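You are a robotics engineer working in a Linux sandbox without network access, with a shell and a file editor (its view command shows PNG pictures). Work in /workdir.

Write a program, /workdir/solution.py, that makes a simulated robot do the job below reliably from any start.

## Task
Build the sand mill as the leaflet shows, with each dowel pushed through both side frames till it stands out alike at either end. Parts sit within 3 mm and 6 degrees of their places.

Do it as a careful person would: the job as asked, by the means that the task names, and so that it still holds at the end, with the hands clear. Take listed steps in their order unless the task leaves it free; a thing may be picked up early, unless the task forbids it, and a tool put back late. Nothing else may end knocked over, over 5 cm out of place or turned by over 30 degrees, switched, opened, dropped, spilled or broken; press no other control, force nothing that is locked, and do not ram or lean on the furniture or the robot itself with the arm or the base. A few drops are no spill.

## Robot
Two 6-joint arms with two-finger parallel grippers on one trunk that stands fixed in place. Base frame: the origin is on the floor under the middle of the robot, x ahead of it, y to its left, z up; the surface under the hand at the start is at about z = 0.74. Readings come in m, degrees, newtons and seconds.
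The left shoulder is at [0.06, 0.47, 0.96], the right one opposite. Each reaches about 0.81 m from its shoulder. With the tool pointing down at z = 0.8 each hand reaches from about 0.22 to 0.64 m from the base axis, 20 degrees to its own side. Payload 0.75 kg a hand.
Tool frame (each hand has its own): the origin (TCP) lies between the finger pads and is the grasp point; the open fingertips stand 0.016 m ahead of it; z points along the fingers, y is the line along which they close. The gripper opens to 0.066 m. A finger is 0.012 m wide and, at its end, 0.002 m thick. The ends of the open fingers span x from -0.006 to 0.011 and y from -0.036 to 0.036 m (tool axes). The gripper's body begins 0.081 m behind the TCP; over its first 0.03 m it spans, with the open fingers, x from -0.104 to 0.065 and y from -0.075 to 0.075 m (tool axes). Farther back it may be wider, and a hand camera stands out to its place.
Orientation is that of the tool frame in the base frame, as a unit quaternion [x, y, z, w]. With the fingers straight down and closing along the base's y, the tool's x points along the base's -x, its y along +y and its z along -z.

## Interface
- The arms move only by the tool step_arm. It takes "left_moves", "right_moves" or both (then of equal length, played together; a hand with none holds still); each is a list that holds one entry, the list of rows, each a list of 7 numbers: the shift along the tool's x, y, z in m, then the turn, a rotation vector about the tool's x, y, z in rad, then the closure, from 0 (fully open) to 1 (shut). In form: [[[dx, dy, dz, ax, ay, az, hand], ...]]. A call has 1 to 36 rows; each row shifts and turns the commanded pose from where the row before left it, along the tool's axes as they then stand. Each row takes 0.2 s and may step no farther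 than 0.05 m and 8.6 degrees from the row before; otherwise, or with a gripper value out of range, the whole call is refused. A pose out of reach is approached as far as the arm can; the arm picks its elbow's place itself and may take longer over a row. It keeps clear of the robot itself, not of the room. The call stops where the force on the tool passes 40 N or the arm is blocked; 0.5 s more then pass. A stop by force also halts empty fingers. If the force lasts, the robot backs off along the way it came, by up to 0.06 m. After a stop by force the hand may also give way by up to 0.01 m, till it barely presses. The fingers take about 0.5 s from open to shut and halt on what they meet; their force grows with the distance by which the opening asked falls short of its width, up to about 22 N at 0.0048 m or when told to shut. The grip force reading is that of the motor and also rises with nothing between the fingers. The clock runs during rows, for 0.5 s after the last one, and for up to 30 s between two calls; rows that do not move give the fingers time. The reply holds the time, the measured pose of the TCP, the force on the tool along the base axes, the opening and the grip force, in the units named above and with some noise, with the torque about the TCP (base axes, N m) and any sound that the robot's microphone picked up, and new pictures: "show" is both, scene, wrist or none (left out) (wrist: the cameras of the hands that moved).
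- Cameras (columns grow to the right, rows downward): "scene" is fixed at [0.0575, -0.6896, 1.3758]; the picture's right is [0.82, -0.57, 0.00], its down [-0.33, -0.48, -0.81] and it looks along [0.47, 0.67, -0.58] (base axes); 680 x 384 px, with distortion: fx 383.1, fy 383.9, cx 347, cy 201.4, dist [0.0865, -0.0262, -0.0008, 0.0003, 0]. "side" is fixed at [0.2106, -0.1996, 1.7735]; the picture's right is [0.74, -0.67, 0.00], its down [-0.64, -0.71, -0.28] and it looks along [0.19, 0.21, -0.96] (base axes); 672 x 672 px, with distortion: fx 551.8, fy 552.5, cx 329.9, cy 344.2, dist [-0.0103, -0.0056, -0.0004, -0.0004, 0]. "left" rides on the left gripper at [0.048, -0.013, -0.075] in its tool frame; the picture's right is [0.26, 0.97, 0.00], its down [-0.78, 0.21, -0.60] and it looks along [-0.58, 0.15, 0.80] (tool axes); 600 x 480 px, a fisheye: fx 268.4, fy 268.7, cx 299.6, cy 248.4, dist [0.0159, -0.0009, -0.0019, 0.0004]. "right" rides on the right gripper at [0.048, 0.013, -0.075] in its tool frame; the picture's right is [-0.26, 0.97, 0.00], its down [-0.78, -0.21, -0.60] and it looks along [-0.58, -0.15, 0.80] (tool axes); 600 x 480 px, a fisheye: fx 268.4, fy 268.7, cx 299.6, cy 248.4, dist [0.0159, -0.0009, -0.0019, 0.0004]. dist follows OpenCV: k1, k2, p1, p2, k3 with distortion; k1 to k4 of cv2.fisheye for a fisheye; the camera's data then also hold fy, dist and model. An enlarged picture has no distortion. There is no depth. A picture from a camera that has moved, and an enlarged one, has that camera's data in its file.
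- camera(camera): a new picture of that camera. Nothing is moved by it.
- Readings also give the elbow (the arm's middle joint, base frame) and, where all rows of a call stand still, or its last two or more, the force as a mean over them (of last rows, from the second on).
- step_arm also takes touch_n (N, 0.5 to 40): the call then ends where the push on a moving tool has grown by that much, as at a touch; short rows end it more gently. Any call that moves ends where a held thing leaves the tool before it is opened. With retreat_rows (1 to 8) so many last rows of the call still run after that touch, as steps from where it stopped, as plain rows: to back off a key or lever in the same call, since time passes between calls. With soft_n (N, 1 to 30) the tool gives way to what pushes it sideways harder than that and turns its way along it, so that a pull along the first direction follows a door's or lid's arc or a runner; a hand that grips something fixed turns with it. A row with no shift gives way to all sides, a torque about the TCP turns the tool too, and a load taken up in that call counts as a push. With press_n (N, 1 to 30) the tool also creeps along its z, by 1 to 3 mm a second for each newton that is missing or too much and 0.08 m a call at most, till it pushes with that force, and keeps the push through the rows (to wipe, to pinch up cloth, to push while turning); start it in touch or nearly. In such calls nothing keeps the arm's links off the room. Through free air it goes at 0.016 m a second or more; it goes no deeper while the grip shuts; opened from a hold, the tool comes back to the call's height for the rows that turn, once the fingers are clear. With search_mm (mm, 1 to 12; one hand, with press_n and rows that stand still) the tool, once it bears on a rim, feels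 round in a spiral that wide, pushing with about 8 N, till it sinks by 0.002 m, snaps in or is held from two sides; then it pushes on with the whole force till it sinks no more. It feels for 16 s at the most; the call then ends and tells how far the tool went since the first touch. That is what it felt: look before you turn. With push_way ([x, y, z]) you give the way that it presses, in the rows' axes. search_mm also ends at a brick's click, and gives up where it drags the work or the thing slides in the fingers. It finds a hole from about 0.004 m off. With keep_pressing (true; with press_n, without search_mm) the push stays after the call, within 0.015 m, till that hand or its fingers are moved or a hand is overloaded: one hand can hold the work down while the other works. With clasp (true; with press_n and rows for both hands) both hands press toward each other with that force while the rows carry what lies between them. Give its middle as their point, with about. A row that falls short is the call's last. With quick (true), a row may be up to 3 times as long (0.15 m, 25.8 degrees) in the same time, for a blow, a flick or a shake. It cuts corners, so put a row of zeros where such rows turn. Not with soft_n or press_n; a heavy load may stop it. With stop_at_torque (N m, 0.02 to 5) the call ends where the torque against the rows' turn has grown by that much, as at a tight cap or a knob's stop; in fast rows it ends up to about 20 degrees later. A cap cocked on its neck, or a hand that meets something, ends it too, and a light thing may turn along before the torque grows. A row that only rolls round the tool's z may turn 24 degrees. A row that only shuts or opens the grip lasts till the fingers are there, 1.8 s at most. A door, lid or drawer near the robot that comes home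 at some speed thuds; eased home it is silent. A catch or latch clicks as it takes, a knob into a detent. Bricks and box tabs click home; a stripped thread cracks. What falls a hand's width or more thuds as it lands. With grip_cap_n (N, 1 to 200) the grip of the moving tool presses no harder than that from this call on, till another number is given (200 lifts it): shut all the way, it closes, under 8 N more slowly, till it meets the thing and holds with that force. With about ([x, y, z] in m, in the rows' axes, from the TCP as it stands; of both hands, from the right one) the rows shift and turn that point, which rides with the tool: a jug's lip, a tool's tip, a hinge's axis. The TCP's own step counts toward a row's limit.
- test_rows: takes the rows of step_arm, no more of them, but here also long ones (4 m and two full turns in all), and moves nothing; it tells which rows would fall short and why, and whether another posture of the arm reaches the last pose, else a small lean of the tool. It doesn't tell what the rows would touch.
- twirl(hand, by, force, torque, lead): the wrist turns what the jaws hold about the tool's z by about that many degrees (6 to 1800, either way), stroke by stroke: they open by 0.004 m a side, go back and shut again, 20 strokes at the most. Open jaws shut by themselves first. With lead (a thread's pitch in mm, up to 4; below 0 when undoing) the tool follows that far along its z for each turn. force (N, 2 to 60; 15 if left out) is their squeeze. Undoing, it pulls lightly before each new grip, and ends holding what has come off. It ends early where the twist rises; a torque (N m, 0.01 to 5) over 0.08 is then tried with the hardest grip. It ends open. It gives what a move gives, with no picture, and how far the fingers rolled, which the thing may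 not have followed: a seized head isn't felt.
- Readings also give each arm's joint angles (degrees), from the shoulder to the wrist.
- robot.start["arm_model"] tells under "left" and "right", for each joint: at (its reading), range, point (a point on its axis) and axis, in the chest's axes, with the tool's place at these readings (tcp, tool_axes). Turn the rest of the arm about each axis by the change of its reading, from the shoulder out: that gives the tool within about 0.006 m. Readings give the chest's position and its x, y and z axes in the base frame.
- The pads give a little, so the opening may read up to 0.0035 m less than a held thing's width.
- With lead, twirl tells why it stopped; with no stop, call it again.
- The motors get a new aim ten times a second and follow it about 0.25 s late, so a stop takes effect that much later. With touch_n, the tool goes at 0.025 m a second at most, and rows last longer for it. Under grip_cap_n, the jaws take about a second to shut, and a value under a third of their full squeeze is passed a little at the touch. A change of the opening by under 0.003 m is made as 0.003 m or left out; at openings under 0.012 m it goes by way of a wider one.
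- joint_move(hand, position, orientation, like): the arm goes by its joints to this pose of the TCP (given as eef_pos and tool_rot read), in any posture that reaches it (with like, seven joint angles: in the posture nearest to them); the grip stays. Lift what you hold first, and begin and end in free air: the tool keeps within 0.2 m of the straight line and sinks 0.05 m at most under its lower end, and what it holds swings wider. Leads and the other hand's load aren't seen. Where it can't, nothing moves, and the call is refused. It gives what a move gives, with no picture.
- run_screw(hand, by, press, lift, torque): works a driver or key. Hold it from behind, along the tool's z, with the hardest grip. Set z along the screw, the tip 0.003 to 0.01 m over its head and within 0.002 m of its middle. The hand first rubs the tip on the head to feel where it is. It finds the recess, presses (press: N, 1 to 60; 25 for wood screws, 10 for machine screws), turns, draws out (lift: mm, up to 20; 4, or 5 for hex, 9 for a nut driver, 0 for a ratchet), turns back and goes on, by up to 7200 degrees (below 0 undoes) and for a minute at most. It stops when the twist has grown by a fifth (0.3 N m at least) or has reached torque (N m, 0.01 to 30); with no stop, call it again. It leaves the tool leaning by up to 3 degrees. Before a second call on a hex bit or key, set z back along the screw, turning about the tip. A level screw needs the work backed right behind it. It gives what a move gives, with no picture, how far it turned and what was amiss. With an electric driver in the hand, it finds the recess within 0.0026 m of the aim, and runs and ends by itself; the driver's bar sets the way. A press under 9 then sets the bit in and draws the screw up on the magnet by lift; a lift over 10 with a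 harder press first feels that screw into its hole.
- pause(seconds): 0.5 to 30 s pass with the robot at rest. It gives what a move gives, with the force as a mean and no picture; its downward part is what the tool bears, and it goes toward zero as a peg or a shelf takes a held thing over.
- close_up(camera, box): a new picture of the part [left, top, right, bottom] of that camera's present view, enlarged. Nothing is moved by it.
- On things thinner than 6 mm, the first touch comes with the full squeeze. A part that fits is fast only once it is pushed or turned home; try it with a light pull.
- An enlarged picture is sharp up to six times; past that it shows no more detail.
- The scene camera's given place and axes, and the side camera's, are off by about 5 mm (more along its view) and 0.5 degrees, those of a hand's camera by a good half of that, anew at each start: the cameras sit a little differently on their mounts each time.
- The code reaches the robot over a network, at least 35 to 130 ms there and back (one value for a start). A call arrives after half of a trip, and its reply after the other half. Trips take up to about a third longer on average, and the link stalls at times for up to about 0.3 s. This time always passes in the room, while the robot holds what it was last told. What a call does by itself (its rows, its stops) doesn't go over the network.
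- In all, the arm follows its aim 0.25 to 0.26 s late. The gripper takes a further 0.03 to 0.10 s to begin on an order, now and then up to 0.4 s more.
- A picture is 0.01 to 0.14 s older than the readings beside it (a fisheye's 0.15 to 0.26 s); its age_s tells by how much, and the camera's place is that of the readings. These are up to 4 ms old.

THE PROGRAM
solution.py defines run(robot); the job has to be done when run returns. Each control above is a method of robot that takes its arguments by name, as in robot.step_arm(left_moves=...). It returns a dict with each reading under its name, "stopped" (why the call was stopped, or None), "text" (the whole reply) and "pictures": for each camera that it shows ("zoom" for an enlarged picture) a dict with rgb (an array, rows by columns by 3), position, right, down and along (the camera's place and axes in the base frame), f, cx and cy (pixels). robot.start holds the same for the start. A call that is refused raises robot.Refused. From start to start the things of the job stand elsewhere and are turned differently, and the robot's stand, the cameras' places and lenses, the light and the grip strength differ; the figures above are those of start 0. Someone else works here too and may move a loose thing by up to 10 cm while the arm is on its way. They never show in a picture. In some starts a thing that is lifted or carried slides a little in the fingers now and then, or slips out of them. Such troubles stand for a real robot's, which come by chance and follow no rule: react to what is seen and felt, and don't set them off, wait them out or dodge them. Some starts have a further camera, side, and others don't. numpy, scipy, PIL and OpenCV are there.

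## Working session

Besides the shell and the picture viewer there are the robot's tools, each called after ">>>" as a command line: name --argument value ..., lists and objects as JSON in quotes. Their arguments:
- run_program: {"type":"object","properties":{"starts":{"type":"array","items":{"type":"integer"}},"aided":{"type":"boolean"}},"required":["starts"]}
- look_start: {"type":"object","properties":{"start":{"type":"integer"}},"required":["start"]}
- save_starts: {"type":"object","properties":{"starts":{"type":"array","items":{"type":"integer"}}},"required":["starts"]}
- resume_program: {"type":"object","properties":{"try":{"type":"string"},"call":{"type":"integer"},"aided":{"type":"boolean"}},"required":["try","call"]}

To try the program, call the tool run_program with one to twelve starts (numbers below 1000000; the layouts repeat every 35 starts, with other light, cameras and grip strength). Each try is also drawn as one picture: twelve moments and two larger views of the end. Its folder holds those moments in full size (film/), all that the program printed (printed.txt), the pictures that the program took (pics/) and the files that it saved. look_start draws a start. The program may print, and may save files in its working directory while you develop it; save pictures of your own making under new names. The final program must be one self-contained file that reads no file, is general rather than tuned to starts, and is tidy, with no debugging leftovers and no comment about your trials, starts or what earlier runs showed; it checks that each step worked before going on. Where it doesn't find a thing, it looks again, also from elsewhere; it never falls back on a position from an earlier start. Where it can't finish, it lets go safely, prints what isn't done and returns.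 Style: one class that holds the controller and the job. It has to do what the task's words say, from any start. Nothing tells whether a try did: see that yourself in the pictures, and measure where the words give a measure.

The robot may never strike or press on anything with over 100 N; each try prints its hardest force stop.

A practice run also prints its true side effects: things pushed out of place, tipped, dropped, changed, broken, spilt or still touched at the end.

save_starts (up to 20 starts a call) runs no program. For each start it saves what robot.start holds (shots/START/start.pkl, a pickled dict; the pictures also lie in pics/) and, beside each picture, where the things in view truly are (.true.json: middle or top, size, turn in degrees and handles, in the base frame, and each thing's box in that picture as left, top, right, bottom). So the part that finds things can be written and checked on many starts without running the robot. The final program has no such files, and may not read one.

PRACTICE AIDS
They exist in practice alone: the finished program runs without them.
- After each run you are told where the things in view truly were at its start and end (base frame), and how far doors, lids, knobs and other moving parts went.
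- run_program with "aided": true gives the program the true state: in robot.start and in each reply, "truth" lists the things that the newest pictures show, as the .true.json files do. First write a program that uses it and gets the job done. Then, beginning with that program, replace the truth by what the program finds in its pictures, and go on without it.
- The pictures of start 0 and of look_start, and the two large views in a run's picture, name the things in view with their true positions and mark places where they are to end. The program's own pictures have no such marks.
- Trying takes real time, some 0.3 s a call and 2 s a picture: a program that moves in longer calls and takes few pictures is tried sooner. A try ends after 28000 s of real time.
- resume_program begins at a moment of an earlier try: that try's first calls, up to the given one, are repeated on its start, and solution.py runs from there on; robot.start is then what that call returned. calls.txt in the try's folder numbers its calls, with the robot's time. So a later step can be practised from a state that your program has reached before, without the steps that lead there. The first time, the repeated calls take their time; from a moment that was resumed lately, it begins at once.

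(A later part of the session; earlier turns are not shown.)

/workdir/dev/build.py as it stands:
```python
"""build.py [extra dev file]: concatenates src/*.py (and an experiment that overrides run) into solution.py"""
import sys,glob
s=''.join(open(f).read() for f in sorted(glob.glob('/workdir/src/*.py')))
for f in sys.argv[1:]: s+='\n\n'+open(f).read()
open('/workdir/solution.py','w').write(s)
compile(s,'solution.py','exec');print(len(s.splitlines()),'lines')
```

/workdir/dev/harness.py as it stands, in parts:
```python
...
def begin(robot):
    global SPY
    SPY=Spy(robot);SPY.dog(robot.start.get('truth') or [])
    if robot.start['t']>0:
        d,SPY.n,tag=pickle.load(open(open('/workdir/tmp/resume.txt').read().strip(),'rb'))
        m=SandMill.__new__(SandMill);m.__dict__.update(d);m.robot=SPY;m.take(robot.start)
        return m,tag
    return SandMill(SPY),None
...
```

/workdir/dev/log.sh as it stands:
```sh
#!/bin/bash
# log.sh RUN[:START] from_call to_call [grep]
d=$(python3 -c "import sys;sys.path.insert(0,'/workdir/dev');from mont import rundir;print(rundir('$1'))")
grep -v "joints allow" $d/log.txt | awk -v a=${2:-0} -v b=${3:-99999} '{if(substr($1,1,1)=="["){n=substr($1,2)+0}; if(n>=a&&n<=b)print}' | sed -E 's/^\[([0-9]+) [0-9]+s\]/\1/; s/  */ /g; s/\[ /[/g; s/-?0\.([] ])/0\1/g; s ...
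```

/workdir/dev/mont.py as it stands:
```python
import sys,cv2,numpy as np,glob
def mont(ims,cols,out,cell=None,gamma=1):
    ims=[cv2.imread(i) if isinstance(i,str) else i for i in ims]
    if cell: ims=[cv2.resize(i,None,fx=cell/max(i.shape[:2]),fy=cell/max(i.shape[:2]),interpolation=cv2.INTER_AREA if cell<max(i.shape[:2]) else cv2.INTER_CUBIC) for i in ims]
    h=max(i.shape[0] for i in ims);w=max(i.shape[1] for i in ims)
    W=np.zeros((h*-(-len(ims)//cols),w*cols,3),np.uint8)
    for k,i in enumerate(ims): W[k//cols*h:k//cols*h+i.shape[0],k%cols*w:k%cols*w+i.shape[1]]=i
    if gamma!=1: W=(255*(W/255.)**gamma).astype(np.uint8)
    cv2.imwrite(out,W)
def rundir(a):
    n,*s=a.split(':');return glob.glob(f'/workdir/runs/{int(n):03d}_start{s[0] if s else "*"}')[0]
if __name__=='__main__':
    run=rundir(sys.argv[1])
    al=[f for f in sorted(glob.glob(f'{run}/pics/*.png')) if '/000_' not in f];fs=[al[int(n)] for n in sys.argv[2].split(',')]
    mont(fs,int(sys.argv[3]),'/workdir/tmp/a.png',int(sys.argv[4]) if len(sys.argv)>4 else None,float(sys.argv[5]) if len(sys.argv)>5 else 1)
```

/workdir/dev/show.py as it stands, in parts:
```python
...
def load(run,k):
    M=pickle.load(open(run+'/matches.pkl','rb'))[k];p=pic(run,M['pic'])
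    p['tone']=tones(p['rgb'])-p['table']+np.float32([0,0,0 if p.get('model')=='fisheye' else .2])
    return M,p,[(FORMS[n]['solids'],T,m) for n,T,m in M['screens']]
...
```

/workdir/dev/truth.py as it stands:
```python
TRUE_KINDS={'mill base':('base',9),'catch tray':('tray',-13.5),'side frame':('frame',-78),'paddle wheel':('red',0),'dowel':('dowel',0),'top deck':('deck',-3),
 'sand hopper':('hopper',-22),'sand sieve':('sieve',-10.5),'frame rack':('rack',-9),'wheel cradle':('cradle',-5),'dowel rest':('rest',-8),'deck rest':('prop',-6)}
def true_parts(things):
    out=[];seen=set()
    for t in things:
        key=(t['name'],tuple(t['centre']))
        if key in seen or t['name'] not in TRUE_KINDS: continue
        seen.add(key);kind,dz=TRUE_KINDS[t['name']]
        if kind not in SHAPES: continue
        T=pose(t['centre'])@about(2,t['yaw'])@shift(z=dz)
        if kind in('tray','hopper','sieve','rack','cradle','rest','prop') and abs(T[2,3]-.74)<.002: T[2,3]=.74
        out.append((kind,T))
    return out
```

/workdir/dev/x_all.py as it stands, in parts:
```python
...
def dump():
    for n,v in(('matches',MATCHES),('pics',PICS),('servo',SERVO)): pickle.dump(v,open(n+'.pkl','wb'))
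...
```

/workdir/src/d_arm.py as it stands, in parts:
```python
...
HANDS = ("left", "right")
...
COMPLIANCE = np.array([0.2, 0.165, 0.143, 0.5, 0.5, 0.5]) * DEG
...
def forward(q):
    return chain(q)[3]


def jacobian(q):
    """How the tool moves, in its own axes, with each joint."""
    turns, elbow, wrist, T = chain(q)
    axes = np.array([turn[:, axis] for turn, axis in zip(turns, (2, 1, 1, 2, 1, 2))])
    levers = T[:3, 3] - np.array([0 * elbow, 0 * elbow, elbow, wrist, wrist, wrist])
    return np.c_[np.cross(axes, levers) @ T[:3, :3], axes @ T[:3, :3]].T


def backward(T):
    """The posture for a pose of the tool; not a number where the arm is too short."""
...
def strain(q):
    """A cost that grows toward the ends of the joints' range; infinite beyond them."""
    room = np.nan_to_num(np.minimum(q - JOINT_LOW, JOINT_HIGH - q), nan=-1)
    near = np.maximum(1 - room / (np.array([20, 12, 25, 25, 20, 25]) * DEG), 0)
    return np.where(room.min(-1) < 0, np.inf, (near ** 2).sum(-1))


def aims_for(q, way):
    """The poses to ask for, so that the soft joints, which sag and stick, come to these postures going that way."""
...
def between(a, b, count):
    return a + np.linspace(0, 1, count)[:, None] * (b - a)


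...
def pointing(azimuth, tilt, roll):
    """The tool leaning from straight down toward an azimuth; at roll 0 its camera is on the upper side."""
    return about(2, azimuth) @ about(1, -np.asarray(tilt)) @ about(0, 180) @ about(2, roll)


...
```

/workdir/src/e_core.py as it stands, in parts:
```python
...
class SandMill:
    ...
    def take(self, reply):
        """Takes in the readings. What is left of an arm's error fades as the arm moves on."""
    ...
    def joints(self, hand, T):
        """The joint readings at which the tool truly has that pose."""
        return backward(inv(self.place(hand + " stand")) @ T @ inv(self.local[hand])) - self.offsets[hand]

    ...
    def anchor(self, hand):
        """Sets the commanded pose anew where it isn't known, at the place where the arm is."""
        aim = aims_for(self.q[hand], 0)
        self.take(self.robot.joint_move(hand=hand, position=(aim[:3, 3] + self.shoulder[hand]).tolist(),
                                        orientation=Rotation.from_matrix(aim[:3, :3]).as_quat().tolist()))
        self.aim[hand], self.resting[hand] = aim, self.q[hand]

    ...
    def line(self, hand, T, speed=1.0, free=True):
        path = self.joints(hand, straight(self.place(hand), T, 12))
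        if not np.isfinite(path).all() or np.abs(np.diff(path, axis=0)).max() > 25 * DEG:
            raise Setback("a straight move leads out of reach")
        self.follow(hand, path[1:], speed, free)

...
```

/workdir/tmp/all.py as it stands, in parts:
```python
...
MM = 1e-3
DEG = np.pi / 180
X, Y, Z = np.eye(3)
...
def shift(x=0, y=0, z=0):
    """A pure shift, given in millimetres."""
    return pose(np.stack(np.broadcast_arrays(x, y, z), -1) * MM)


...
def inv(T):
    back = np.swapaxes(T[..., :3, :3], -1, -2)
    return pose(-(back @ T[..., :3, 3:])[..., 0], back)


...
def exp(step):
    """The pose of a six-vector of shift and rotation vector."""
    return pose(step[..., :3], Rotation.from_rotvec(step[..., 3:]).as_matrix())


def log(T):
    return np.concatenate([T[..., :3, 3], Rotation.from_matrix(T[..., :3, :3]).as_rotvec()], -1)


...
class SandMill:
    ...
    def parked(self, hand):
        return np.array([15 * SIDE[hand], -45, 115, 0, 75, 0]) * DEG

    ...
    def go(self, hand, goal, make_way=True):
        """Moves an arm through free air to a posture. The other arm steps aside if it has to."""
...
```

```bash
cd /workdir && cat > tmp/v1.py <<'E'
exec(open('/workdir/dev/lib.py').read())
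from mont import rundir
np.set_printoptions(precision=2,suppress=True,linewidth=200)
S=pickle.load(open(rundir(sys.argv[1])+'/servo.pkl','rb'))
for s in S:
    if int(sys.argv[2])<=s['n']<=int(sys.argv[3]) and s['hand']==sys.argv[4]:
        a=s['aims'][-1];c=backward(aims_for(s['q1'],0));fr=backward(aims_for(s['q1'],1))-c
        print(s['n'],s['by'][:4],len(s['aims']),'dq',(s['q1']-s['q0'])/DEG,'cmd-centre',(a-c)/DEG)
print('q',s['q1']/DEG,'fr',fr/DEG)
E
python3 tmp/v1.py 36:32 225 250 left; sed -n '230,239p' runs/036_start32/calls.txt | tr '\n' ';'; cat dev/x_servo.py
```

```text
226 line 3 dq [-1.03 -0.85  1.11 -0.62 -1.65 -0.44] cmd-centre [-0.05 -1.14  0.71 -0.39 -0.21  0.02]
231 line 3 dq [-0.21  0.29 -0.05 -0.46 -0.28  0.01] cmd-centre [-0.21  0.85 -0.42 -0.12  0.04 -0.22]
232 line 3 dq [-0.02 -0.29 -0.04 -0.02  0.39 -0.08] cmd-centre [ 0.13 -0.84 -0.    0.1   0.07 -0.02]
233 line 3 dq [-0.01  0.3   0.01  0.02 -0.28  0.06] cmd-centre [ 0.    0.83 -0.07  0.08 -0.09 -0.08]
234 line 3 dq [ 0.04 -0.21 -0.03  0.08  0.18 -0.26] cmd-centre [ 0.02 -0.92 -0.02 -0.02  0.14  0.1 ]
235 line 3 dq [-0.33  0.35 -0.16 -0.28 -0.12  0.16] cmd-centre [-0.15  0.78 -0.38  0.02 -0.34 -0.24]
236 line 3 dq [-0.27 -0.04 -0.36  0.21 -0.38 -0.42] cmd-centre [-0.24 -0.96 -0.27  0.   -0.18 -0.16]
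237 line 3 dq [-0.14 -0.05 -0.02 -0.12 -0.56 -0.09] cmd-centre [-0.25  0.21 -0.16 -0.17  0.28 -0.19]
238 line 3 dq [-0.25  0.15 -0.05 -0.06  0.22 -0.07] cmd-centre [-0.21  0.97 -0.47 -0.15  0.32 -0.28]
242 line 3 dq [-0.3  -0.06 -0.07  0.1  -0.25 -0.52] cmd-centre [-0.24 -0.48 -0.67  0.15 -0.1  -0.34]
243 line 3 dq [-0.2   0.19 -0.39 -0.06 -0.02 -0.08] cmd-centre [-0.29  0.88 -0.55  0.12 -0.06 -0.56]
244 line 3 dq [-0.17 -0.04 -0.32  0.14 -0.11 -0.33] cmd-centre [-0.36 -0.7  -0.42  0.06 -0.22 -0.46]
248 line 3 dq [-0.07  0.21 -0.   -0.82  0.    0.45] cmd-centre [-0.33  1.25 -0.64 -0.04  0.41 -0.22]
249 line 3 dq [-0.01  0.22 -0.02 -0.16 -0.01  0.18] cmd-centre [-0.51  1.11 -0.67  0.16  0.18 -0.66]
250 line 3 dq [-0.02  0.03 -0.03 -0.01  0.01 -0.  ] cmd-centre [-0.52  1.06 -0.58  0.27  0.07 -0.63]
q [-15.12 -44.83 115.02   0.02  75.03  -0.36] fr [0.16 0.99 0.36 0.13 0.2  0.12]
exec(open('/workdir/dev/harness.py').read())
def run(robot):
    m,tag=begin(robot);R=np.random.default_rng(5)
    def work():
        truth_init(m);h='right'
        for g in HANDS: m.go(g,m.parked(g))
        for T in(pose((.42,-.1,1.))@pointing(30,10,150),pose((.58,-.2,1.))@pointing(20,35,0)):
            q=m.joints(h,T);m.go(h,q)
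            for mode in('jm','one','slow','jm3'):
                for k in range(16):
                    q0=m.q[h];w=R.choice([-1,1],6);g=q0+w*(.4 if mode!='jm3' else 1.5)*DEG;aim=m.aims(h,g,w)
                    if mode[:2]=='jm':
                        m.take(m.robot.joint_move(hand=h,position=(aim[:3,3]+m.shoulder[h]).tolist(),orientation=Rotation.from_matrix(aim[:3,:3]).as_quat().tolist()));m.aim[h]=aim
                    elif mode=='one': m.send({h:np.array([aim,aim])})
                    else: m.send({h:straight(m.aim[h],aim,9)[1:]})
                    SERVO.append(dict(by=mode,q0=q0,q1=m.q[h],aims=backward(aim)[None],w=w,g=g))
                m.go(h,q)
    steps(m,tag,[('w',work)])
```

```bash
cd /workdir && cat > tmp/v2.py <<'E'
exec(open('/workdir/dev/lib.py').read())
from mont import rundir
import matplotlib;matplotlib.use('Agg');import matplotlib.pyplot as plt
np.set_printoptions(precision=2,suppress=True,linewidth=200)
runs=sys.argv[1:];fig,ax=plt.subplots(len(runs),4,figsize=(16,2.7*len(runs)))
for i,r in enumerate(runs):
  S=pickle.load(open(rundir(r)+'/servo.pkl','rb'))
  for h in HANDS:
    R=[s for s in S if s['hand']==h and s['by'] in('line','trim','go') and len(s['aims'])>=3]
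    q=np.array([s['q1'] for s in R]);a=np.array([s['aims'][-1] for s in R]);dq=q-np.array([s['q0'] for s in R]);n=np.array([len(s['aims']) for s in R])
    c=backward(aims_for(q,0));fr=backward(aims_for(q,1))-c;e=(a-c);w=np.sign(e)
    out=[]
    for j in range(6):
        ok=(np.abs(dq[:,j])>.15*DEG)&(np.sign(dq[:,j])==w[:,j])
        res=(e[ok,j]-w[ok,j]*fr[ok,j])/DEG
        out.append(f"{np.median(res*w[ok,j]):+.2f}/{np.median(res):+.2f}/{1.48*np.median(abs(res-np.median(res))):.2f}")
        if j in(1,2): ax[i,2*(h=='right')+j-1].scatter(fr[ok,j]/DEG*w[ok,j],res,c=np.log(abs(dq[ok,j])/DEG),s=8,vmin=-2,vmax=3,cmap='jet');ax[i,2*(h=='right')+j-1].set(title=f'{r} {h} j{j}',ylim=(-.5,.5));ax[i,2*(h=='right')+j-1].grid()
    print(r,h[0],len(R),*out)
plt.tight_layout();plt.savefig('/workdir/tmp/a.png',dpi=80)
E
python3 tmp/v2.py 35:73 36:0 36:32 36:3
```

```text
Traceback (most recent call last):
  File "/workdir/tmp/v2.py", line 3, in <module>
    import matplotlib;matplotlib.use('Agg');import matplotlib.pyplot as plt
    ^^^^^^^^^^^^^^^^^
ModuleNotFoundError: No module named 'matplotlib'
```

```bash
cd /workdir && cat > dev/plot.py <<'E'
import cv2,numpy as np
def scatter(x,y,c=None,xl=None,yl=None,title='',W=380,H=220):
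    im=np.full((H,W,3),255,np.uint8);xl=xl or (min(x),max(x));yl=yl or (min(y),max(y))
    X=lambda v:int((v-xl[0])/(xl[1]-xl[0])*(W-1));Y=lambda v:int((yl[1]-v)/(yl[1]-yl[0])*(H-1))
    for v in np.linspace(*xl,5): cv2.line(im,(X(v),0),(X(v),H),(200,200,200))
    for v in np.linspace(*yl,5): cv2.line(im,(0,Y(v)),(W,Y(v)),(200,200,200))
    col=cv2.applyColorMap(np.uint8(255*np.clip(c if c is not None else np.zeros(len(x)),0,1))[:,None],cv2.COLORMAP_JET)[:,0]
    for a,b,k in zip(x,y,col): cv2.circle(im,(X(a),Y(b)),2,tuple(map(int,k)),-1)
    cv2.putText(im,f'{title} x{xl[0]:.3g}..{xl[1]:.3g} y{yl[0]:.3g}..{yl[1]:.3g}',(3,12),0,.4,(0,0,0));cv2.rectangle(im,(0,0),(W-1,H-1),(0,0,0));return im
E
python3 - <<'E'
s=open('/workdir/tmp/v2.py').read()
s=s.replace("import matplotlib;matplotlib.use('Agg');import matplotlib.pyplot as plt","from plot import scatter").replace("fig,ax=plt.subplots(len(runs),4,figsize=(16,2.7*len(runs)))","ims=[]")
a=s.index("ax[i,2*");b=s.index("    print(r,h")
s=s[:a]+"ims.append(scatter(fr[ok,j]/DEG*w[ok,j],res,(np.log(abs(dq[ok,j])/DEG)+2)/5,(-1.2,1.2),(-.5,.5),f'{r} {h[0]} j{j}'))\n"+s[b:]
s=s.replace("plt.tight_layout();plt.savefig('/workdir/tmp/a.png',dpi=80)","mont(ims,4,'/workdir/tmp/a.png')")
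open('/workdir/tmp/v2.py','w').write(s)
E
python3 tmp/v2.py 35:73 36:0 36:32 36:3
```

```text
35:73 l 259 +0.07/-0.05/0.10 -0.04/-0.04/0.12 +0.05/-0.02/0.17 +0.08/+0.03/0.16 +0.02/+0.00/0.17 +0.12/-0.07/0.19
35:73 r 129 -0.01/-0.01/0.08 -0.04/-0.01/0.13 +0.02/+0.03/0.23 +0.05/+0.04/0.12 +0.04/-0.01/0.17 +0.08/-0.03/0.13
36:0 l 161 +0.04/+0.01/0.09 -0.02/-0.02/0.15 +0.00/-0.03/0.24 +0.11/+0.01/0.17 +0.03/-0.02/0.19 +0.10/-0.00/0.16
36:0 r 77 -0.04/-0.03/0.12 +0.04/-0.03/0.19 +0.10/-0.06/0.22 +0.07/-0.02/0.14 +0.03/+0.02/0.14 +0.17/-0.01/0.26
36:32 l 154 +0.05/-0.01/0.10 +0.03/-0.01/0.21 +0.04/-0.03/0.24 +0.08/+0.00/0.16 +0.01/+0.04/0.14 +0.08/-0.04/0.14
36:32 r 100 -0.01/+0.01/0.11 +0.09/-0.03/0.19 +0.12/+0.01/0.29 +0.09/+0.01/0.14 +0.05/+0.01/0.15 +0.12/-0.01/0.19
36:3 l 60 +0.01/+0.01/0.10 -0.04/-0.07/0.15 +0.03/+0.14/0.29 +0.06/-0.02/0.14 +0.02/-0.04/0.21 +0.04/+0.02/0.12
36:3 r 31 +0.00/-0.03/0.12 +0.01/-0.05/0.30 +0.09/+0.02/0.16 +0.10/+0.09/0.09 +0.12/-0.09/0.16 +0.06/+0.05/0.13
```

View /workdir/tmp/a.png

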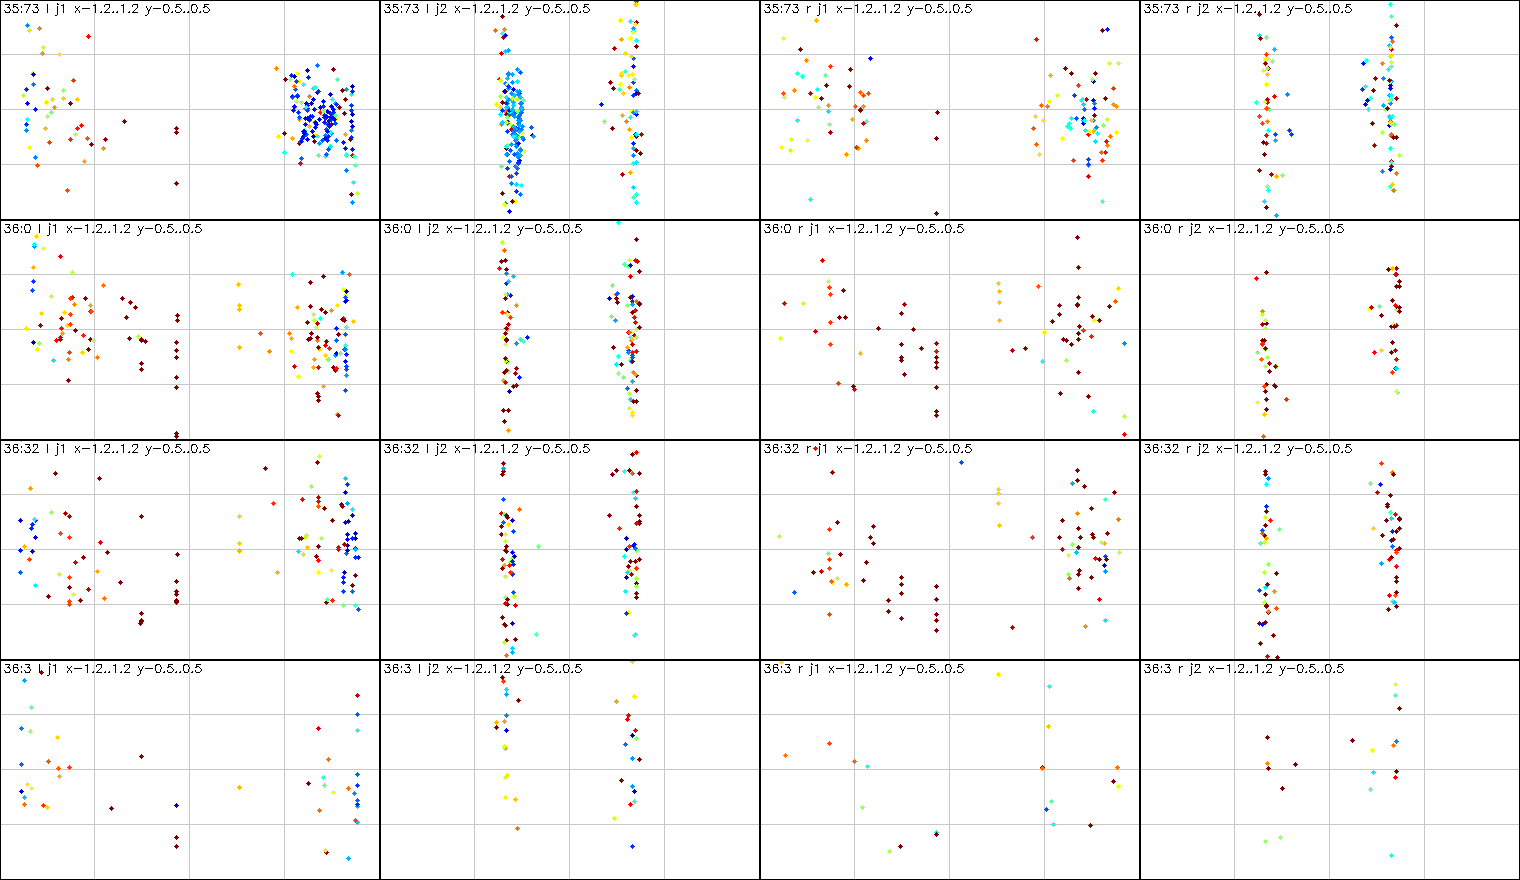

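```bash
cd /workdir && cat > tmp/v3.py <<'E'
exec(open('/workdir/dev/lib.py').read())
from mont import rundir
np.set_printoptions(precision=2,suppress=True,linewidth=200)
for r in sys.argv[1:]:
  S=pickle.load(open(rundir(r)+'/servo.pkl','rb'))
  for h in HANDS:
    R=[s for s in S if s['hand']==h and s['by'] in('line','trim') and len(s['aims'])>=3]
    q=np.array([s['q1'] for s in R]);a=np.array([s['aims'][-1] for s in R]);dq=q-np.array([s['q0'] for s in R])
    ok=(abs(dq[:,:5])>.3*DEG).all(1)
    E=log(inv(forward(q))@forward(a-(backward(aims_for(q,np.sign(dq)))-q)))[ok]/np.r_[[MM]*3,[DEG]*3]
    print(r,h,ok.sum(),len(R),'mean',np.median(E,0),'sd',1.48*np.median(abs(E-np.median(E,0)),0))
E
python3 tmp/v3.py 35:73 36:0 36:32 36:3; grep -h "trim" runs/036_start*/log.txt runs/035_start73/log.txt | sed 's/.*-> //' | tr -d '[]' | awk '{n++; e=sqrt($1*$1+$2*$2+$3*$3); s+=e; if(e>1.5)b++} END{print n,s/n,b}'; tail -3 runs/036_start32/calls.txt; ls runs | tr '\n' ' '
```

```text
35:73 left 33 211 mean [ 0.1   0.23  0.08 -0.05  0.04  0.02] sd [0.95 0.88 0.58 0.12 0.16 0.23]
35:73 right 10 83 mean [-0.08  0.54 -0.27  0.05 -0.12  0.05] sd [0.47 0.59 0.36 0.26 0.15 0.19]
36:0 left 7 73 mean [-0.29  0.22 -0.07  0.02 -0.1  -0.1 ] sd [0.69 0.44 0.41 0.1  0.12 0.09]
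36:0 right 3 8 mean [ 0.63  0.01  0.76  0.2   0.11 -0.11] sd [2.76 0.5  1.17 0.02 0.14 0.2 ]
36:32 left 11 86 mean [-0.05  0.4   0.31  0.1   0.03  0.01] sd [1.   0.71 1.1  0.36 0.23 0.29]
36:32 right 4 29 mean [ 5.27 -0.64 10.    0.21  1.21 -0.04] sd [3.96 1.68 1.72 0.64 0.27 0.07]
36:3 left 7 41 mean [-0.22  0.86 -0.35 -0.17 -0.02 -0.07] sd [0.74 0.98 0.89 0.3  0.06 0.04]
36:3 right 6 13 mean [ 0.11 -0.48  0.34  0.1  -0.1  -0.01] sd [0.82 0.89 0.86 0.24 0.21 0.06]
60 0.841775 2
526 909.2 s step_arm
527 910.2 s step_arm
528 913.0 s step_arm
015_start0 015_start1 015_start10 015_start11 015_start2 015_start3 015_start4 015_start5 015_start6 015_start7 015_start8 015_start9 030_start3 030_start43 035_start38 035_start73 036_start0 036_start3 036_start32 036_start9 
```

```bash
cd /workdir && cat > dev/x_servo.py <<'E'
exec(open('/workdir/dev/harness.py').read())
def run(robot):
    m,tag=begin(robot);R=np.random.default_rng(5);D=[]
    for g in HANDS: m.go(g,m.parked(g))
    T={'left':shift(474,82,1000)@pointing(-108,57,0),'right':shift(430,-110,1000)@pointing(-18,3,180)}
    T['right']=min((shift(430,-110,1000)@pointing(-18,3,r) for r in(0,180)),key=lambda t:strain(m.joints('right',t)))
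    for h in HANDS: m.go(h,m.joints(h,T[h]));print(h,m.q[h]/DEG)
    for h in HANDS: m.anchor(h)
    home=dict(m.q)
    def call(mode,aims,**info):
        q0=dict(m.q);moves={}
        for h in HANDS:
            p=np.concatenate([m.aim[h][None],aims[h]]);moves[h+'_moves']=[np.c_[log(inv(p[:-1])@p[1:]),np.zeros(len(p)-1)].tolist()];m.aim[h]=p[-1]
        m.take(m.robot.step_arm(**moves))
        D.append(dict(mode=mode,q0=q0,q1=dict(m.q),aims=aims,w={h:np.r_[m.reply[h+'_ft_force'],m.reply[h+'_ft_torque']] for h in HANDS},**info))
    def goal(h): return backward(forward(home[h])@exp(R.normal(0,1,6)*np.r_[[1.5*MM]*3,[.3*DEG]*3]))
    for k in range(40):
        call('in',{h:aims_for(m.q[h][None],R.uniform(-.5,.5,6)*[0,1,1,0,0,0])[[0,0,0]] for h in HANDS})
    for k in range(24):
        d=exp(np.r_[0,0,0.3*MM*(1 if k%12<6 else -1),0,0,0]);call('tiny',{h:(m.aim[h]@d)[None][[0,0,0]] for h in HANDS})
    A={h:[(g,np.sign(g-home[h])) for g in(home[h]+s*np.array([1,1,-1,1,1,1])*.6*DEG for s in(1,-1))] for h in HANDS}
    for k in range(24):
        call('same',{h:aims_for(A[h][k%2][0][None],A[h][k%2][1])[[0,0,0]] for h in HANDS})
    for mode in('full','centre','ramp'):
        for k in range(60):
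            g={h:goal(h) for h in HANDS};w={h:np.clip((g[h]-m.q[h])/(.08*DEG),-1,1) for h in HANDS}
            if mode=='full': a={h:aims_for(g[h][None],w[h])[[0,0,0]] for h in HANDS}
            if mode=='centre': a={h:aims_for(np.array([g[h]]*4),np.array([w[h],w[h],0*w[h],0*w[h]])) for h in HANDS}
            if mode=='ramp': a={h:aims_for(between(m.q[h],g[h],5)[[1,2,3,4,4,4]],w[h]) for h in HANDS}
            call(mode,a,g=g)
    pickle.dump(D,open('servo2.pkl','wb'))
E
python3 dev/build.py dev/x_servo.py
```

```text
2435 lines
```

>>> run_program --starts '[32]' --aided true

```text
start 32: the program ran to its end; ended at 394 s after 276 calls; force stops 0; side effects: none; picture: runs/037_start32/film.png
truly, at the start (base frame, m): mill base middle [0.409, -0.062, 0.749], turned -18.0 degrees; catch tray middle [0.36, 0.304, 0.753], turned -71.0 degrees; side frame middle [0.508, 0.253, 0.836], turned -95.0 degrees; side frame middle [0.454, 0.258, 0.836], turned -95.0 degrees; paddle wheel middle [0.296, 0.106, 0.768], turned 1.0 degrees; paddle wheel middle [0.35, -0.426, 0.768], turned -95.0 degrees; dowel middle [0.274, -0.222, 0.755], turned -87.0 degrees; dowel middle [0.276, -0.266, 0.755], turned -87.0 degrees; dowel middle [0.278, -0.31, 0.755], turned -87.0 degrees; dowel middle [0.28, -0.354, 0.755], turned -87.0 degrees; top deck middle [0.506, -0.259, 0.755], turned -85.0 degrees; sand hopper middle [0.26, 0.218, 0.762], turned -140.0 degrees; sand sieve middle [0.704, 0.286, 0.75], turned 80.0 degrees; wheel cradle middle [0.405, -0.27, 0.745], turned -90.0 degrees; dowel rest middle [0.277, -0.288, 0.748], turned -87.0 degrees; frame rack middle [0.481, 0.256, 0.749], turned -95.0 degrees
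truly, at the end (base frame, m): mill base middle [0.409, -0.062, 0.749], turned -18.0 degrees; catch tray middle [0.36, 0.304, 0.753], turned -71.0 degrees; side frame middle [0.508, 0.253, 0.836], turned -95.0 degrees; side frame middle [0.454, 0.258, 0.836], turned -95.0 degrees; paddle wheel middle [0.296, 0.106, 0.768], turned 1.0 degrees; paddle wheel middle [0.35, -0.426, 0.768], turned -95.0 degrees; dowel middle [0.274, -0.222, 0.755], turned -87.0 degrees; dowel middle [0.276, -0.266, 0.755], turned -87.0 degrees; dowel middle [0.278, -0.31, 0.755], turned -87.0 degrees; dowel middle [0.28, -0.354, 0.755], turned -87.0 degrees; top deck middle [0.506, -0.259, 0.755], turned -85.0 degrees; sand hopper middle [0.26, 0.218, 0.762], turned -140.0 degrees; sand sieve middle [0.704, 0.286, 0.75], turned 80.0 degrees; wheel cradle middle [0.405, -0.27, 0.745], turned -90.0 degrees; deck rest middle [0.506, -0.259, 0.746], turned -85.0 degrees; leaflet middle [0.695, -0.043, 0.873], turned -97.0 degrees
left [-26.21  35.9   65.51 -58.35  77.18 -84.7 ]
right [  45.29   32.4    54.18   -2.89   91.89 -116.68]
```

```bash
cd /workdir && cat > tmp/v4.py <<'E'
exec(open('/workdir/dev/lib.py').read())
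np.set_printoptions(precision=2,suppress=True,linewidth=200)
D=pickle.load(open('runs/037_start32/servo2.pkl','rb'));U=np.r_[[MM]*3,[DEG]*3]
def tau(d,h):
    q=d['q1'][h];R=forward(q)[:3,:3];w=d['w'][h];return -jacobian(q).T@np.r_[w[:3]@R,w[3:]@R]
for h in HANDS:
    print(h)
    for mode in('in','tiny','same'):
        R=[d for d in D if d['mode']==mode]
        x=np.array([backward(d['aims'][h][-1])-backward(aims_for(d['q1'][h],0)) for d in R])/DEG;t=np.array([tau(d,h) for d in R]);q=np.array([d['q1'][h] for d in R])
        if mode=='in':
            print('slopes',[round(1/np.polyfit(x[:,j],t[:,j],1)[0],3) for j in(1,2)])
        e=t*COMPLIANCE/DEG-x
        E=np.array([jacobian(a)@b*DEG for a,b in zip(q,e)])/U
        print(mode,'joint mean',e.mean(0),'sd',e.std(0),'tool mean',E.mean(0),'sd',E.std(0))
        if mode!='in':
            for k in range(12): print('  ',x[k],t[k]*COMPLIANCE/DEG,log(inv(forward(q[0]))@forward(q[k]))/U)
    for mode in('full','centre','ramp'):
        R=[d for d in D if d['mode']==mode]
        E=np.array([log(inv(forward(d['g'][h]))@forward(d['q1'][h]))/U for d in R]);e=np.array([(d['q1'][h]-d['g'][h])*np.sign(d['g'][h]-d['q0'][h]) for d in R])/DEG
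        print(mode,'tool mean',E.mean(0),'sd',E.std(0),'overshoot',e.mean(0),e.std(0))
E
python3 tmp/v4.py
```

```text
left
slopes [np.float64(1.666), np.float64(0.912)]
in joint mean [-0.04 -0.03 -0.01 -0.03  0.07  0.03] sd [0.08 0.24 0.09 0.07 0.11 0.09] tool mean [ 0.6   0.37  0.08 -0.08  0.04  0.08] sd [1.78 0.74 1.61 0.26 0.07 0.27]
tiny joint mean [ 0.    0.1  -0.14  0.03  0.15  0.07] sd [0.08 0.09 0.07 0.06 0.1  0.04] tool mean [-0.22  0.05  0.14 -0.13 -0.01  0.11] sd [0.8  0.66 0.9  0.15 0.05 0.14]
   [-0.02 -0.36  0.01 -0.01 -0.02 -0.03] [-0.07 -0.08  0.   -0.03  0.16  0.01] [0. 0. 0. 0. 0. 0.]
   [-0.05 -0.32  0.02 -0.01 -0.06 -0.02] [-0.04 -0.08 -0.03 -0.05  0.04  0.01] [ 0.23 -0.   -0.15  0.01  0.01  0.01]
   [-0.08 -0.3   0.11 -0.01 -0.13 -0.02] [-0.04 -0.1  -0.03 -0.07  0.07 -0.  ] [ 0.64 -0.13 -0.4   0.02  0.03  0.09]
   [-0.1  -0.25  0.1  -0.02 -0.15 -0.01] [-0.04 -0.06 -0.02 -0.05  0.02 -0.  ] [ 0.87 -0.09 -0.48  0.04  0.03  0.1 ]
   [-0.12 -0.2   0.11 -0.04 -0.15 -0.02] [ 0.08 -0.06 -0.04 -0.03 -0.07  0.  ] [ 1.13 -0.19 -0.66  0.09  0.01  0.16]
   [-0.15 -0.18  0.14 -0.03 -0.18 -0.01] [ 0.01 -0.11 -0.03 -0.06  0.07 -0.01] [ 1.3  -0.27 -0.72  0.11  0.02  0.17]
   [-0.12 -0.18  0.14 -0.03 -0.15 -0.01] [-0.07  0.    0.01  0.01  0.02  0.  ] [ 1.45 -0.27 -0.81  0.12  0.03  0.18]
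   [-0.08 -0.22  0.2  -0.02 -0.13  0.01] [ 0.   -0.05 -0.02  0.01  0.02  0.02] [ 1.68 -0.36 -0.84  0.12  0.04  0.2 ]
   [-0.05 -0.22  0.19  0.02 -0.01 -0.07] [-0.07 -0.05  0.06  0.05  0.27 -0.  ] [ 1.88 -0.63 -0.83  0.2   0.06  0.28]
   [-0.01 -0.19  0.13 -0.    0.06 -0.08] [-0.04 -0.06 -0.03 -0.07  0.03  0.01] [ 1.94 -0.52 -0.87  0.23  0.04  0.29]
   [ 0.02 -0.2   0.19 -0.03  0.06 -0.12] [-0.04 -0.01  0.   -0.    0.05  0.01] [ 2.17 -0.57 -1.02  0.22  0.01  0.39]
   [ 0.05 -0.2   0.19 -0.02  0.09 -0.11] [ 0.02 -0.09 -0.    0.01  0.16  0.01] [ 2.32 -0.57 -1.12  0.23  0.02  0.4 ]
same joint mean [ 0.01  0.04 -0.11 -0.02  0.09  0.05] sd [0.19 0.86 0.39 0.33 0.61 0.17] tool mean [ 0.27 -0.1  -0.17 -0.04  0.02  0.1 ] sd [5.03 1.38 4.87 1.05 0.33 0.24]
   [ 0.07  0.75 -0.25  0.23 -0.02 -0.14] [ 0.09 -0.08 -0.14 -0.16 -0.32  0.  ] [0. 0. 0. 0. 0. 0.]
   [-0.07 -0.99  0.81 -0.24 -0.34  0.08] [-0.25 -0.03  0.16  0.09  0.59 -0.01] [15.36  4.54  6.05  0.39  0.89 -0.84]
   [-0.09  0.96 -0.63  0.39  0.15  0.16] [ 0.13 -0.01 -0.15 -0.12 -0.46  0.01] [-0.52 -0.01 -1.24  0.22  0.11 -0.57]
   [-0.1  -0.87  0.49 -0.12 -0.24 -0.29] [-0.04 -0.03  0.14  0.16  0.5   0.01] [14.97  5.02  6.04  0.42  0.96 -0.68]
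   [-0.01  0.78 -0.22  0.14  0.03  0.15] [ 0.09  0.08 -0.07 -0.02 -0.37 -0.  ] [-0.38 -0.49 -0.83  0.13 -0.08 -0.28]
   [ 0.02 -0.75  0.31 -0.22  0.12 -0.02] [-0.08 -0.08  0.14  0.13  0.57 -0.01] [15.21  4.96  6.79  0.63  0.83 -0.91]
   [ 0.03  0.75 -0.23  0.2   0.06  0.14] [ 0.18  0.01 -0.14 -0.08 -0.5   0.01] [-0.32 -0.45 -0.28  0.11 -0.03 -0.29]
   [ 0.03 -0.88  0.61 -0.3  -0.17 -0.3 ] [-0.23 -0.1   0.12  0.01  0.58 -0.01] [15.55  5.06  6.77  0.42  0.8  -0.46]
   [ 0.05  0.76 -0.14  0.05  0.03  0.06] [ 0.25  0.05 -0.12 -0.02 -0.5   0.  ] [-0.11 -0.47 -0.44  0.11 -0.17 -0.08]
   [-0.01 -0.98  0.68 -0.33 -0.13  0.03] [-0.18 -0.12  0.09  0.01  0.53 -0.01] [14.77  4.5   6.84  0.47  0.77 -0.83]
   [-0.05  0.88 -0.61  0.34  0.24  0.15] [ 0.16 -0.01 -0.13 -0.09 -0.44  0.  ] [-1.03 -0.22 -0.53  0.23  0.05 -0.58]
   [ 0.02 -0.8   0.38 -0.27 -0.09 -0.22] [-0.23 -0.02  0.13  0.04  0.49 -0.02] [15.04  5.43  6.84  0.43  0.8  -0.68]
full tool mean [-0.52 -0.33  0.1   0.02 -0.05  0.03] sd [0.81 0.49 0.6  0.14 0.11 0.14] overshoot [-0.03 -0.   -0.06 -0.06  0.03 -0.03] [0.05 0.15 0.2  0.12 0.15 0.15]
centre tool mean [-0.51 -0.55  0.15  0.04 -0.04  0.11] sd [0.74 0.63 0.8  0.14 0.1  0.16] overshoot [-0.05 -0.05 -0.03 -0.04  0.03  0.01] [0.05 0.17 0.24 0.11 0.16 0.18]
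ramp tool mean [-0.   -0.59 -0.06  0.03 -0.07  0.13] sd [0.86 0.58 0.78 0.18 0.13 0.16] overshoot [-0.03  0.02 -0.   -0.05  0.05  0.01] [0.04 0.17 0.31 0.16 0.18 0.2 ]
right
slopes [np.float64(2.761), np.float64(9.432)]
in joint mean [0.01 0.02 0.06 0.01 0.06 0.  ] sd [0.04 0.26 0.15 0.05 0.21 0.01] tool mean [-0.35  0.26  0.48 -0.12 -0.08 -0.02] sd [0.64 0.77 2.49 0.4  0.21 0.05]
tiny joint mean [ 0.03 -0.21 -0.11 -0.04  0.01  0.01] sd [0.05 0.06 0.13 0.05 0.19 0.01] tool mean [ 0.18 -0.27 -2.44  0.25  0.17 -0.  ] sd [0.57 0.77 0.92 0.24 0.12 0.05]
   [-0.    0.17  0.22  0.   -0.06  0.  ] [ 0.08 -0.09 -0.09  0.06 -0.15  0.01] [0. 0. 0. 0. 0. 0.]
   [-0.01  0.17  0.28 -0.   -0.11 -0.  ] [-0.04 -0.05 -0.04 -0.07 -0.06 -0.  ] [-0.04 -0.07  0.    0.01  0.   -0.  ]
   [-0.04  0.18  0.31  0.03  0.    0.04] [0.01 0.1  0.14 0.01 0.28 0.01] [ 0.1  -0.56  0.03  0.13  0.1  -0.07]
   [-0.04  0.17  0.36  0.03 -0.04  0.04] [-0.03  0.1   0.13 -0.02  0.25  0.02] [ 0.09 -0.56  0.21  0.12  0.09 -0.07]
   [-0.03  0.2   0.22 -0.01 -0.01 -0.01] [-0.02  0.09  0.18  0.    0.43  0.01] [-0.14 -0.27  0.91  0.08  0.02 -0.01]
   [-0.03  0.19  0.27  0.02 -0.09 -0.01] [ 0.   -0.    0.11 -0.01  0.36 -0.02] [-0.13 -0.14  1.03  0.03  0.03 -0.02]
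   [-0.03  0.19  0.2   0.02 -0.04 -0.01] [-0.02 -0.08 -0.09 -0.02 -0.19 -0.  ] [-0.17 -0.06  1.11  0.01  0.02 -0.02]
   [-0.03  0.19  0.16  0.02  0.02 -0.01] [ 0.02 -0.01 -0.04  0.02 -0.11  0.  ] [-0.13 -0.14  1.03  0.03  0.03 -0.02]
   [-0.02  0.2   0.11  0.02  0.07 -0.01] [ 0.01 -0.03 -0.05 -0.02 -0.09  0.  ] [-0.13 -0.14  0.95  0.04  0.03 -0.02]
   [-0.02  0.19  0.05  0.02  0.13 -0.01] [-0.06  0.01  0.03 -0.07  0.1  -0.01] [-0.13 -0.14  0.95  0.04  0.03 -0.02]
   [-0.02  0.19 -0.    0.02  0.18 -0.01] [ 0.06 -0.02  0.06  0.06  0.25 -0.  ] [-0.13 -0.14  0.95  0.04  0.03 -0.02]
   [-0.02  0.2  -0.07  0.02  0.23 -0.01] [-0.04 -0.02  0.05 -0.05  0.18 -0.02] [-0.17 -0.06  0.93  0.02  0.03 -0.02]
same joint mean [-0.05 -0.01  0.   -0.03  0.04 -0.09] sd [0.12 0.9  0.26 0.24 0.65 0.21] tool mean [ 0.35  0.41 -0.08 -0.03  0.01 -0.04] sd [1.29 0.96 7.05 1.1  0.78 0.23]
   [ 0.23  0.95 -0.51  0.    0.23  0.35] [ 0.01 -0.08 -0.17  0.02 -0.43 -0.02] [0. 0. 0. 0. 0. 0.]
   [ 0.   -0.76  0.33 -0.08  0.02 -0.04] [-0.01  0.04  0.22  0.01  0.67  0.01] [14.84  7.41 -5.08  0.65  1.91  0.29]
   [-0.13  0.77 -0.27  0.09 -0.01  0.03] [ 0.05 -0.09 -0.19  0.04 -0.49  0.  ] [-2.59 -1.37  0.26 -0.19  0.01 -0.03]
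   [ 0.01 -0.7   0.29 -0.07  0.08 -0.2 ] [-0.04  0.1   0.26 -0.03  0.7  -0.  ] [15.02  7.46 -5.44  0.72  1.96  0.47]
   [-0.05  0.81 -0.2   0.08 -0.04  0.4 ] [ 0.05 -0.09 -0.22  0.05 -0.57  0.  ] [-1.97 -1.16 -0.51 -0.11  0.03 -0.32]
   [ 0.12 -0.86  0.42 -0.18  0.   -0.15] [-0.02 -0.    0.19 -0.02  0.63  0.01] [15.58  7.49 -4.62  0.67  1.81  0.52]
   [-0.13  0.95 -0.47  0.38  0.2   0.31] [-0.06  0.02 -0.11 -0.05 -0.43  0.01] [-1.67 -0.9  -0.42 -0.13  0.35 -0.3 ]
   [ 0.06 -0.96  0.63 -0.28 -0.3  -0.17] [-0.07 -0.04  0.12 -0.08  0.48 -0.  ] [14.66  7.38 -4.74  0.53  1.63  0.49]
   [-0.01  0.75 -0.29  0.26  0.05  0.42] [-0.09 -0.08 -0.17 -0.08 -0.44  0.  ] [-1.07 -0.77  0.54 -0.24  0.16 -0.29]
   [ 0.04 -0.93  0.61 -0.26 -0.14 -0.19] [-0.05  0.    0.19 -0.06  0.61 -0.02] [14.84  6.91 -4.91  0.68  1.73  0.49]
   [-0.08  1.   -0.7   0.31  0.39  0.28] [ 0.03 -0.09 -0.2   0.01 -0.5  -0.01] [-1.6  -0.76  0.35 -0.09  0.29 -0.23]
   [ 0.02 -0.82  0.51 -0.36 -0.24 -0.2 ] [-0.04  0.05  0.23 -0.03  0.71  0.01] [14.06  7.29 -5.43  0.66  1.6   0.47]
full tool mean [ 0.06  0.03  0.07  0.05 -0.   -0.05] sd [0.47 0.53 0.82 0.14 0.12 0.13] overshoot [ 0.02  0.   -0.03 -0.01  0.02 -0.03] [0.07 0.17 0.3  0.11 0.25 0.15]
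centre tool mean [-0.24  0.56 -0.18  0.01 -0.04 -0.07] sd [0.65 0.72 1.39 0.13 0.11 0.1 ] overshoot [ 0.01 -0.13 -0.05 -0.    0.04 -0.03] [0.08 0.19 0.29 0.09 0.21 0.14]
ramp tool mean [-0.46  0.3  -0.01  0.02 -0.   -0.01] sd [0.41 0.6  0.87 0.16 0.16 0.18] overshoot [-0.01 -0.01 -0.04 -0.06  0.01 -0.06] [0.08 0.23 0.4  0.13 0.28 0.18]
```

```bash
cd /workdir; W=200 dev/log.sh 36:3 100 175 'SITE|SETBACK|TEXT|seat|axle|pick|hand_over|move|put_aside|find|grip|check_hold| m' | tail -24; echo; W=200 dev/log.sh 36:9 20 175 | grep -v -E 'creep|FOUND|merits|sighting| m[0-9]+ p[0-8] ' | tail -52; tail -12 runs/036_start9/log.txt
```

```text
149 SETBACK ('the left arm finds no way',) ['assemble', 'g', 'g', 'seat', 'g', 'go']
150 limit_grip left 200
150 -> left tcp [604.55 192.67 879.65] open 31.0 F [0.8, -0.5, -1.3] grip 26.3
150 limit_grip right 200
150 -> right tcp [285.34 -528.15 1157.08] open 66.0 F [-0.1, 0.0, 0.6] grip 0.1
150 seat frame 2 11 ['base'] base
150 SAVED 150_seat
150 SETBACK ('the left arm finds no way',) ['assemble', 'g', 'g', 'seat', 'g', 'go']
150 put_aside frame 2
150 move frame 2
150 hand_over left
153 check_hold left
154 m159 p48 l frame 2 WIDE 0.84/0.71 n130 s1 [-0.8 -9.8 -4. -5.3 0.5 -0.4]
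154 grip right frame 2 5
159 m160 p49 r frame 2 0.81/0.70 n257 s0 [0.4 0.1 -0.2 0.1 0 0.1]
162 m161 p50 r frame 2 0.82/0.65 n256 s2 [-0.2 0.2 0.8 0 0.1 0.1]
164 -> right tcp [324.03 -68.66 1172.42] open 5.3 F [-0.1, -0.8, 0.0] grip 26.0
166 check_hold right 2 4
167 m162 p51 r frame 2 0.87/0.65 n139 s0 [-0.7 -0.9 0.8 -0.1 0.6 0.3]
167 hand_over right
170 check_hold right
171 m163 p52 r frame 2 0.84/0.67 n138 s0 [0.9 -0.2 -0.1 0 -0.5 -0.3]
171 grip left frame 2 39
174 m164 p53 l frame 2 0.83/0.74 n265 s4 [1.4 1.4 -1.3 0.2 -0.2 -0.1]

68 move base
68 fetch base
68 hand_over right
69 check_hold right
70 m141 p24 r base 0.71/0.50 n138 s0 [0 0 0 -0.2 0 0 ]
70 grip left base 22
73 m142 p25 l base 0.84/0.45 n182 s0 [0.1 0.5 -0.2 0 0 0 ]
76 m143 p26 l base 0.83/0.56 n140 s0 [-0.1 0 0.1 0.1 0 0 ]
77 trim left [-0.5 1.2 -19.1 0 -0.2 0 ] -> [0.7 0.2 0.8 0.1 0 -0.1]
78 -> left tcp [381.56 68.05 1011.2 ] open 46.9 F [0.1, 0.3, 0.5] grip 32.8
80 check_hold left 2 4
81 m144 p27 l base 0.65/0.46 n118 s0 [0.3 0.8 0.5 0.4 -0.2 -0.1]
84 check_hold left
85 m145 p28 l base 0.74/0.47 n118 s0 [0 0 0.1 0.1 0 0 ]
87 let_go left
90 m146 p29 l base: False 0.20/0.03 n179 s14 [-5.9 -2.1 1.5 -0.5 2.7 -0.4]
90 SAVED 90_place_base
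90 SETBACK ("the base didn't stay where it was put", 'base') ['assemble', 'g', 'g', 'place_base', 'g', 'move']
90 recover base
91 withdraw left
91 withdraw right
91 limit_grip left 200
91 -> left tcp [292.45 -41.63 845.16] open 62.0 F [1.0, -3.4, -1.5] grip 0.0
91 limit_grip right 200
91 -> right tcp [371.56 -94.48 1068.39] open 62.7 F [1.0, 0.5, 0.2] grip 0.0
91 find base
91 watch right []
96 watch right []
98 m147 p31 r base 0.82/0.75 n298 s3 [-1.1 0.8 0.1 0 -0.3 0 ]
98 review
101 m148 p32 l base 0.94/0.91 n244 s7 [-1.5 1.7 1.4 0.3 0.1 0.1]
101 m149 p32 l tray: None
101 m150 p32 l hopper 0.74/0.64 n67 s4 [-0.9 0.8 0.8 0.1 0 0.1]
101 m151 p32 l sieve 0.89/0.88 n66 s1 [-0.1 0 -0.3 0 0 0 ]
101 m152 p32 l yellow 0.80/0.75 n79 s0 [-0.1 -0.1 0 0 0.1 0 ]
101 m153 p32 l red: None
104 m154 p33 r base 0.82/0.77 n276 s2 [-0.9 0.3 -0.1 0.1 0 0.1]
104 m155 p33 r tray: None
104 m156 p33 r hopper 0.62/0.50 n22 s1 [-0.8 -0.1 0 0 0 0.1]
104 m157 p33 r sieve: None
104 m158 p33 r yellow 0.67/0.62 n55 s1 [-0.5 -0.1 -0.4 0.1 0 0 ]
104 m159 p33 r red 0.65/0.55 n110 s0 [0.1 -0.3 -0.1 -0.1 -0.1 -0.2]
104 settle
104 examine
105 m160 p34 l base: None
106 m161 p35 r base 0.82/0.76 n276 s2 [0.3 -0.3 -0.1 0 -0.1 0.1]
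106 vague []
106 STATUS
107 TRUTH
107 SAVED 107_recover
107 Traceback (most recent call last):
ValueError: max() iterable argument is empty
    try: return f(self,*a,**k)
                ~^^^^^^^^^^^^^
  File "<string>", line 35, in g
  File "solution.py", line 2366, in recover
    self.settle()
    ~~~~~~~~~~~^^
  File "<string>", line 35, in g
  File "solution.py", line 2245, in settle
    lean = max(map(self.lean, self.frames), key=abs) if {*self.frames} <= {*names} else 0
           ~~~^^^^^^^^^^^^^^^^^^^^^^^^^^^^^^^^^^^^^^
ValueError: max() iterable argument is empty
```

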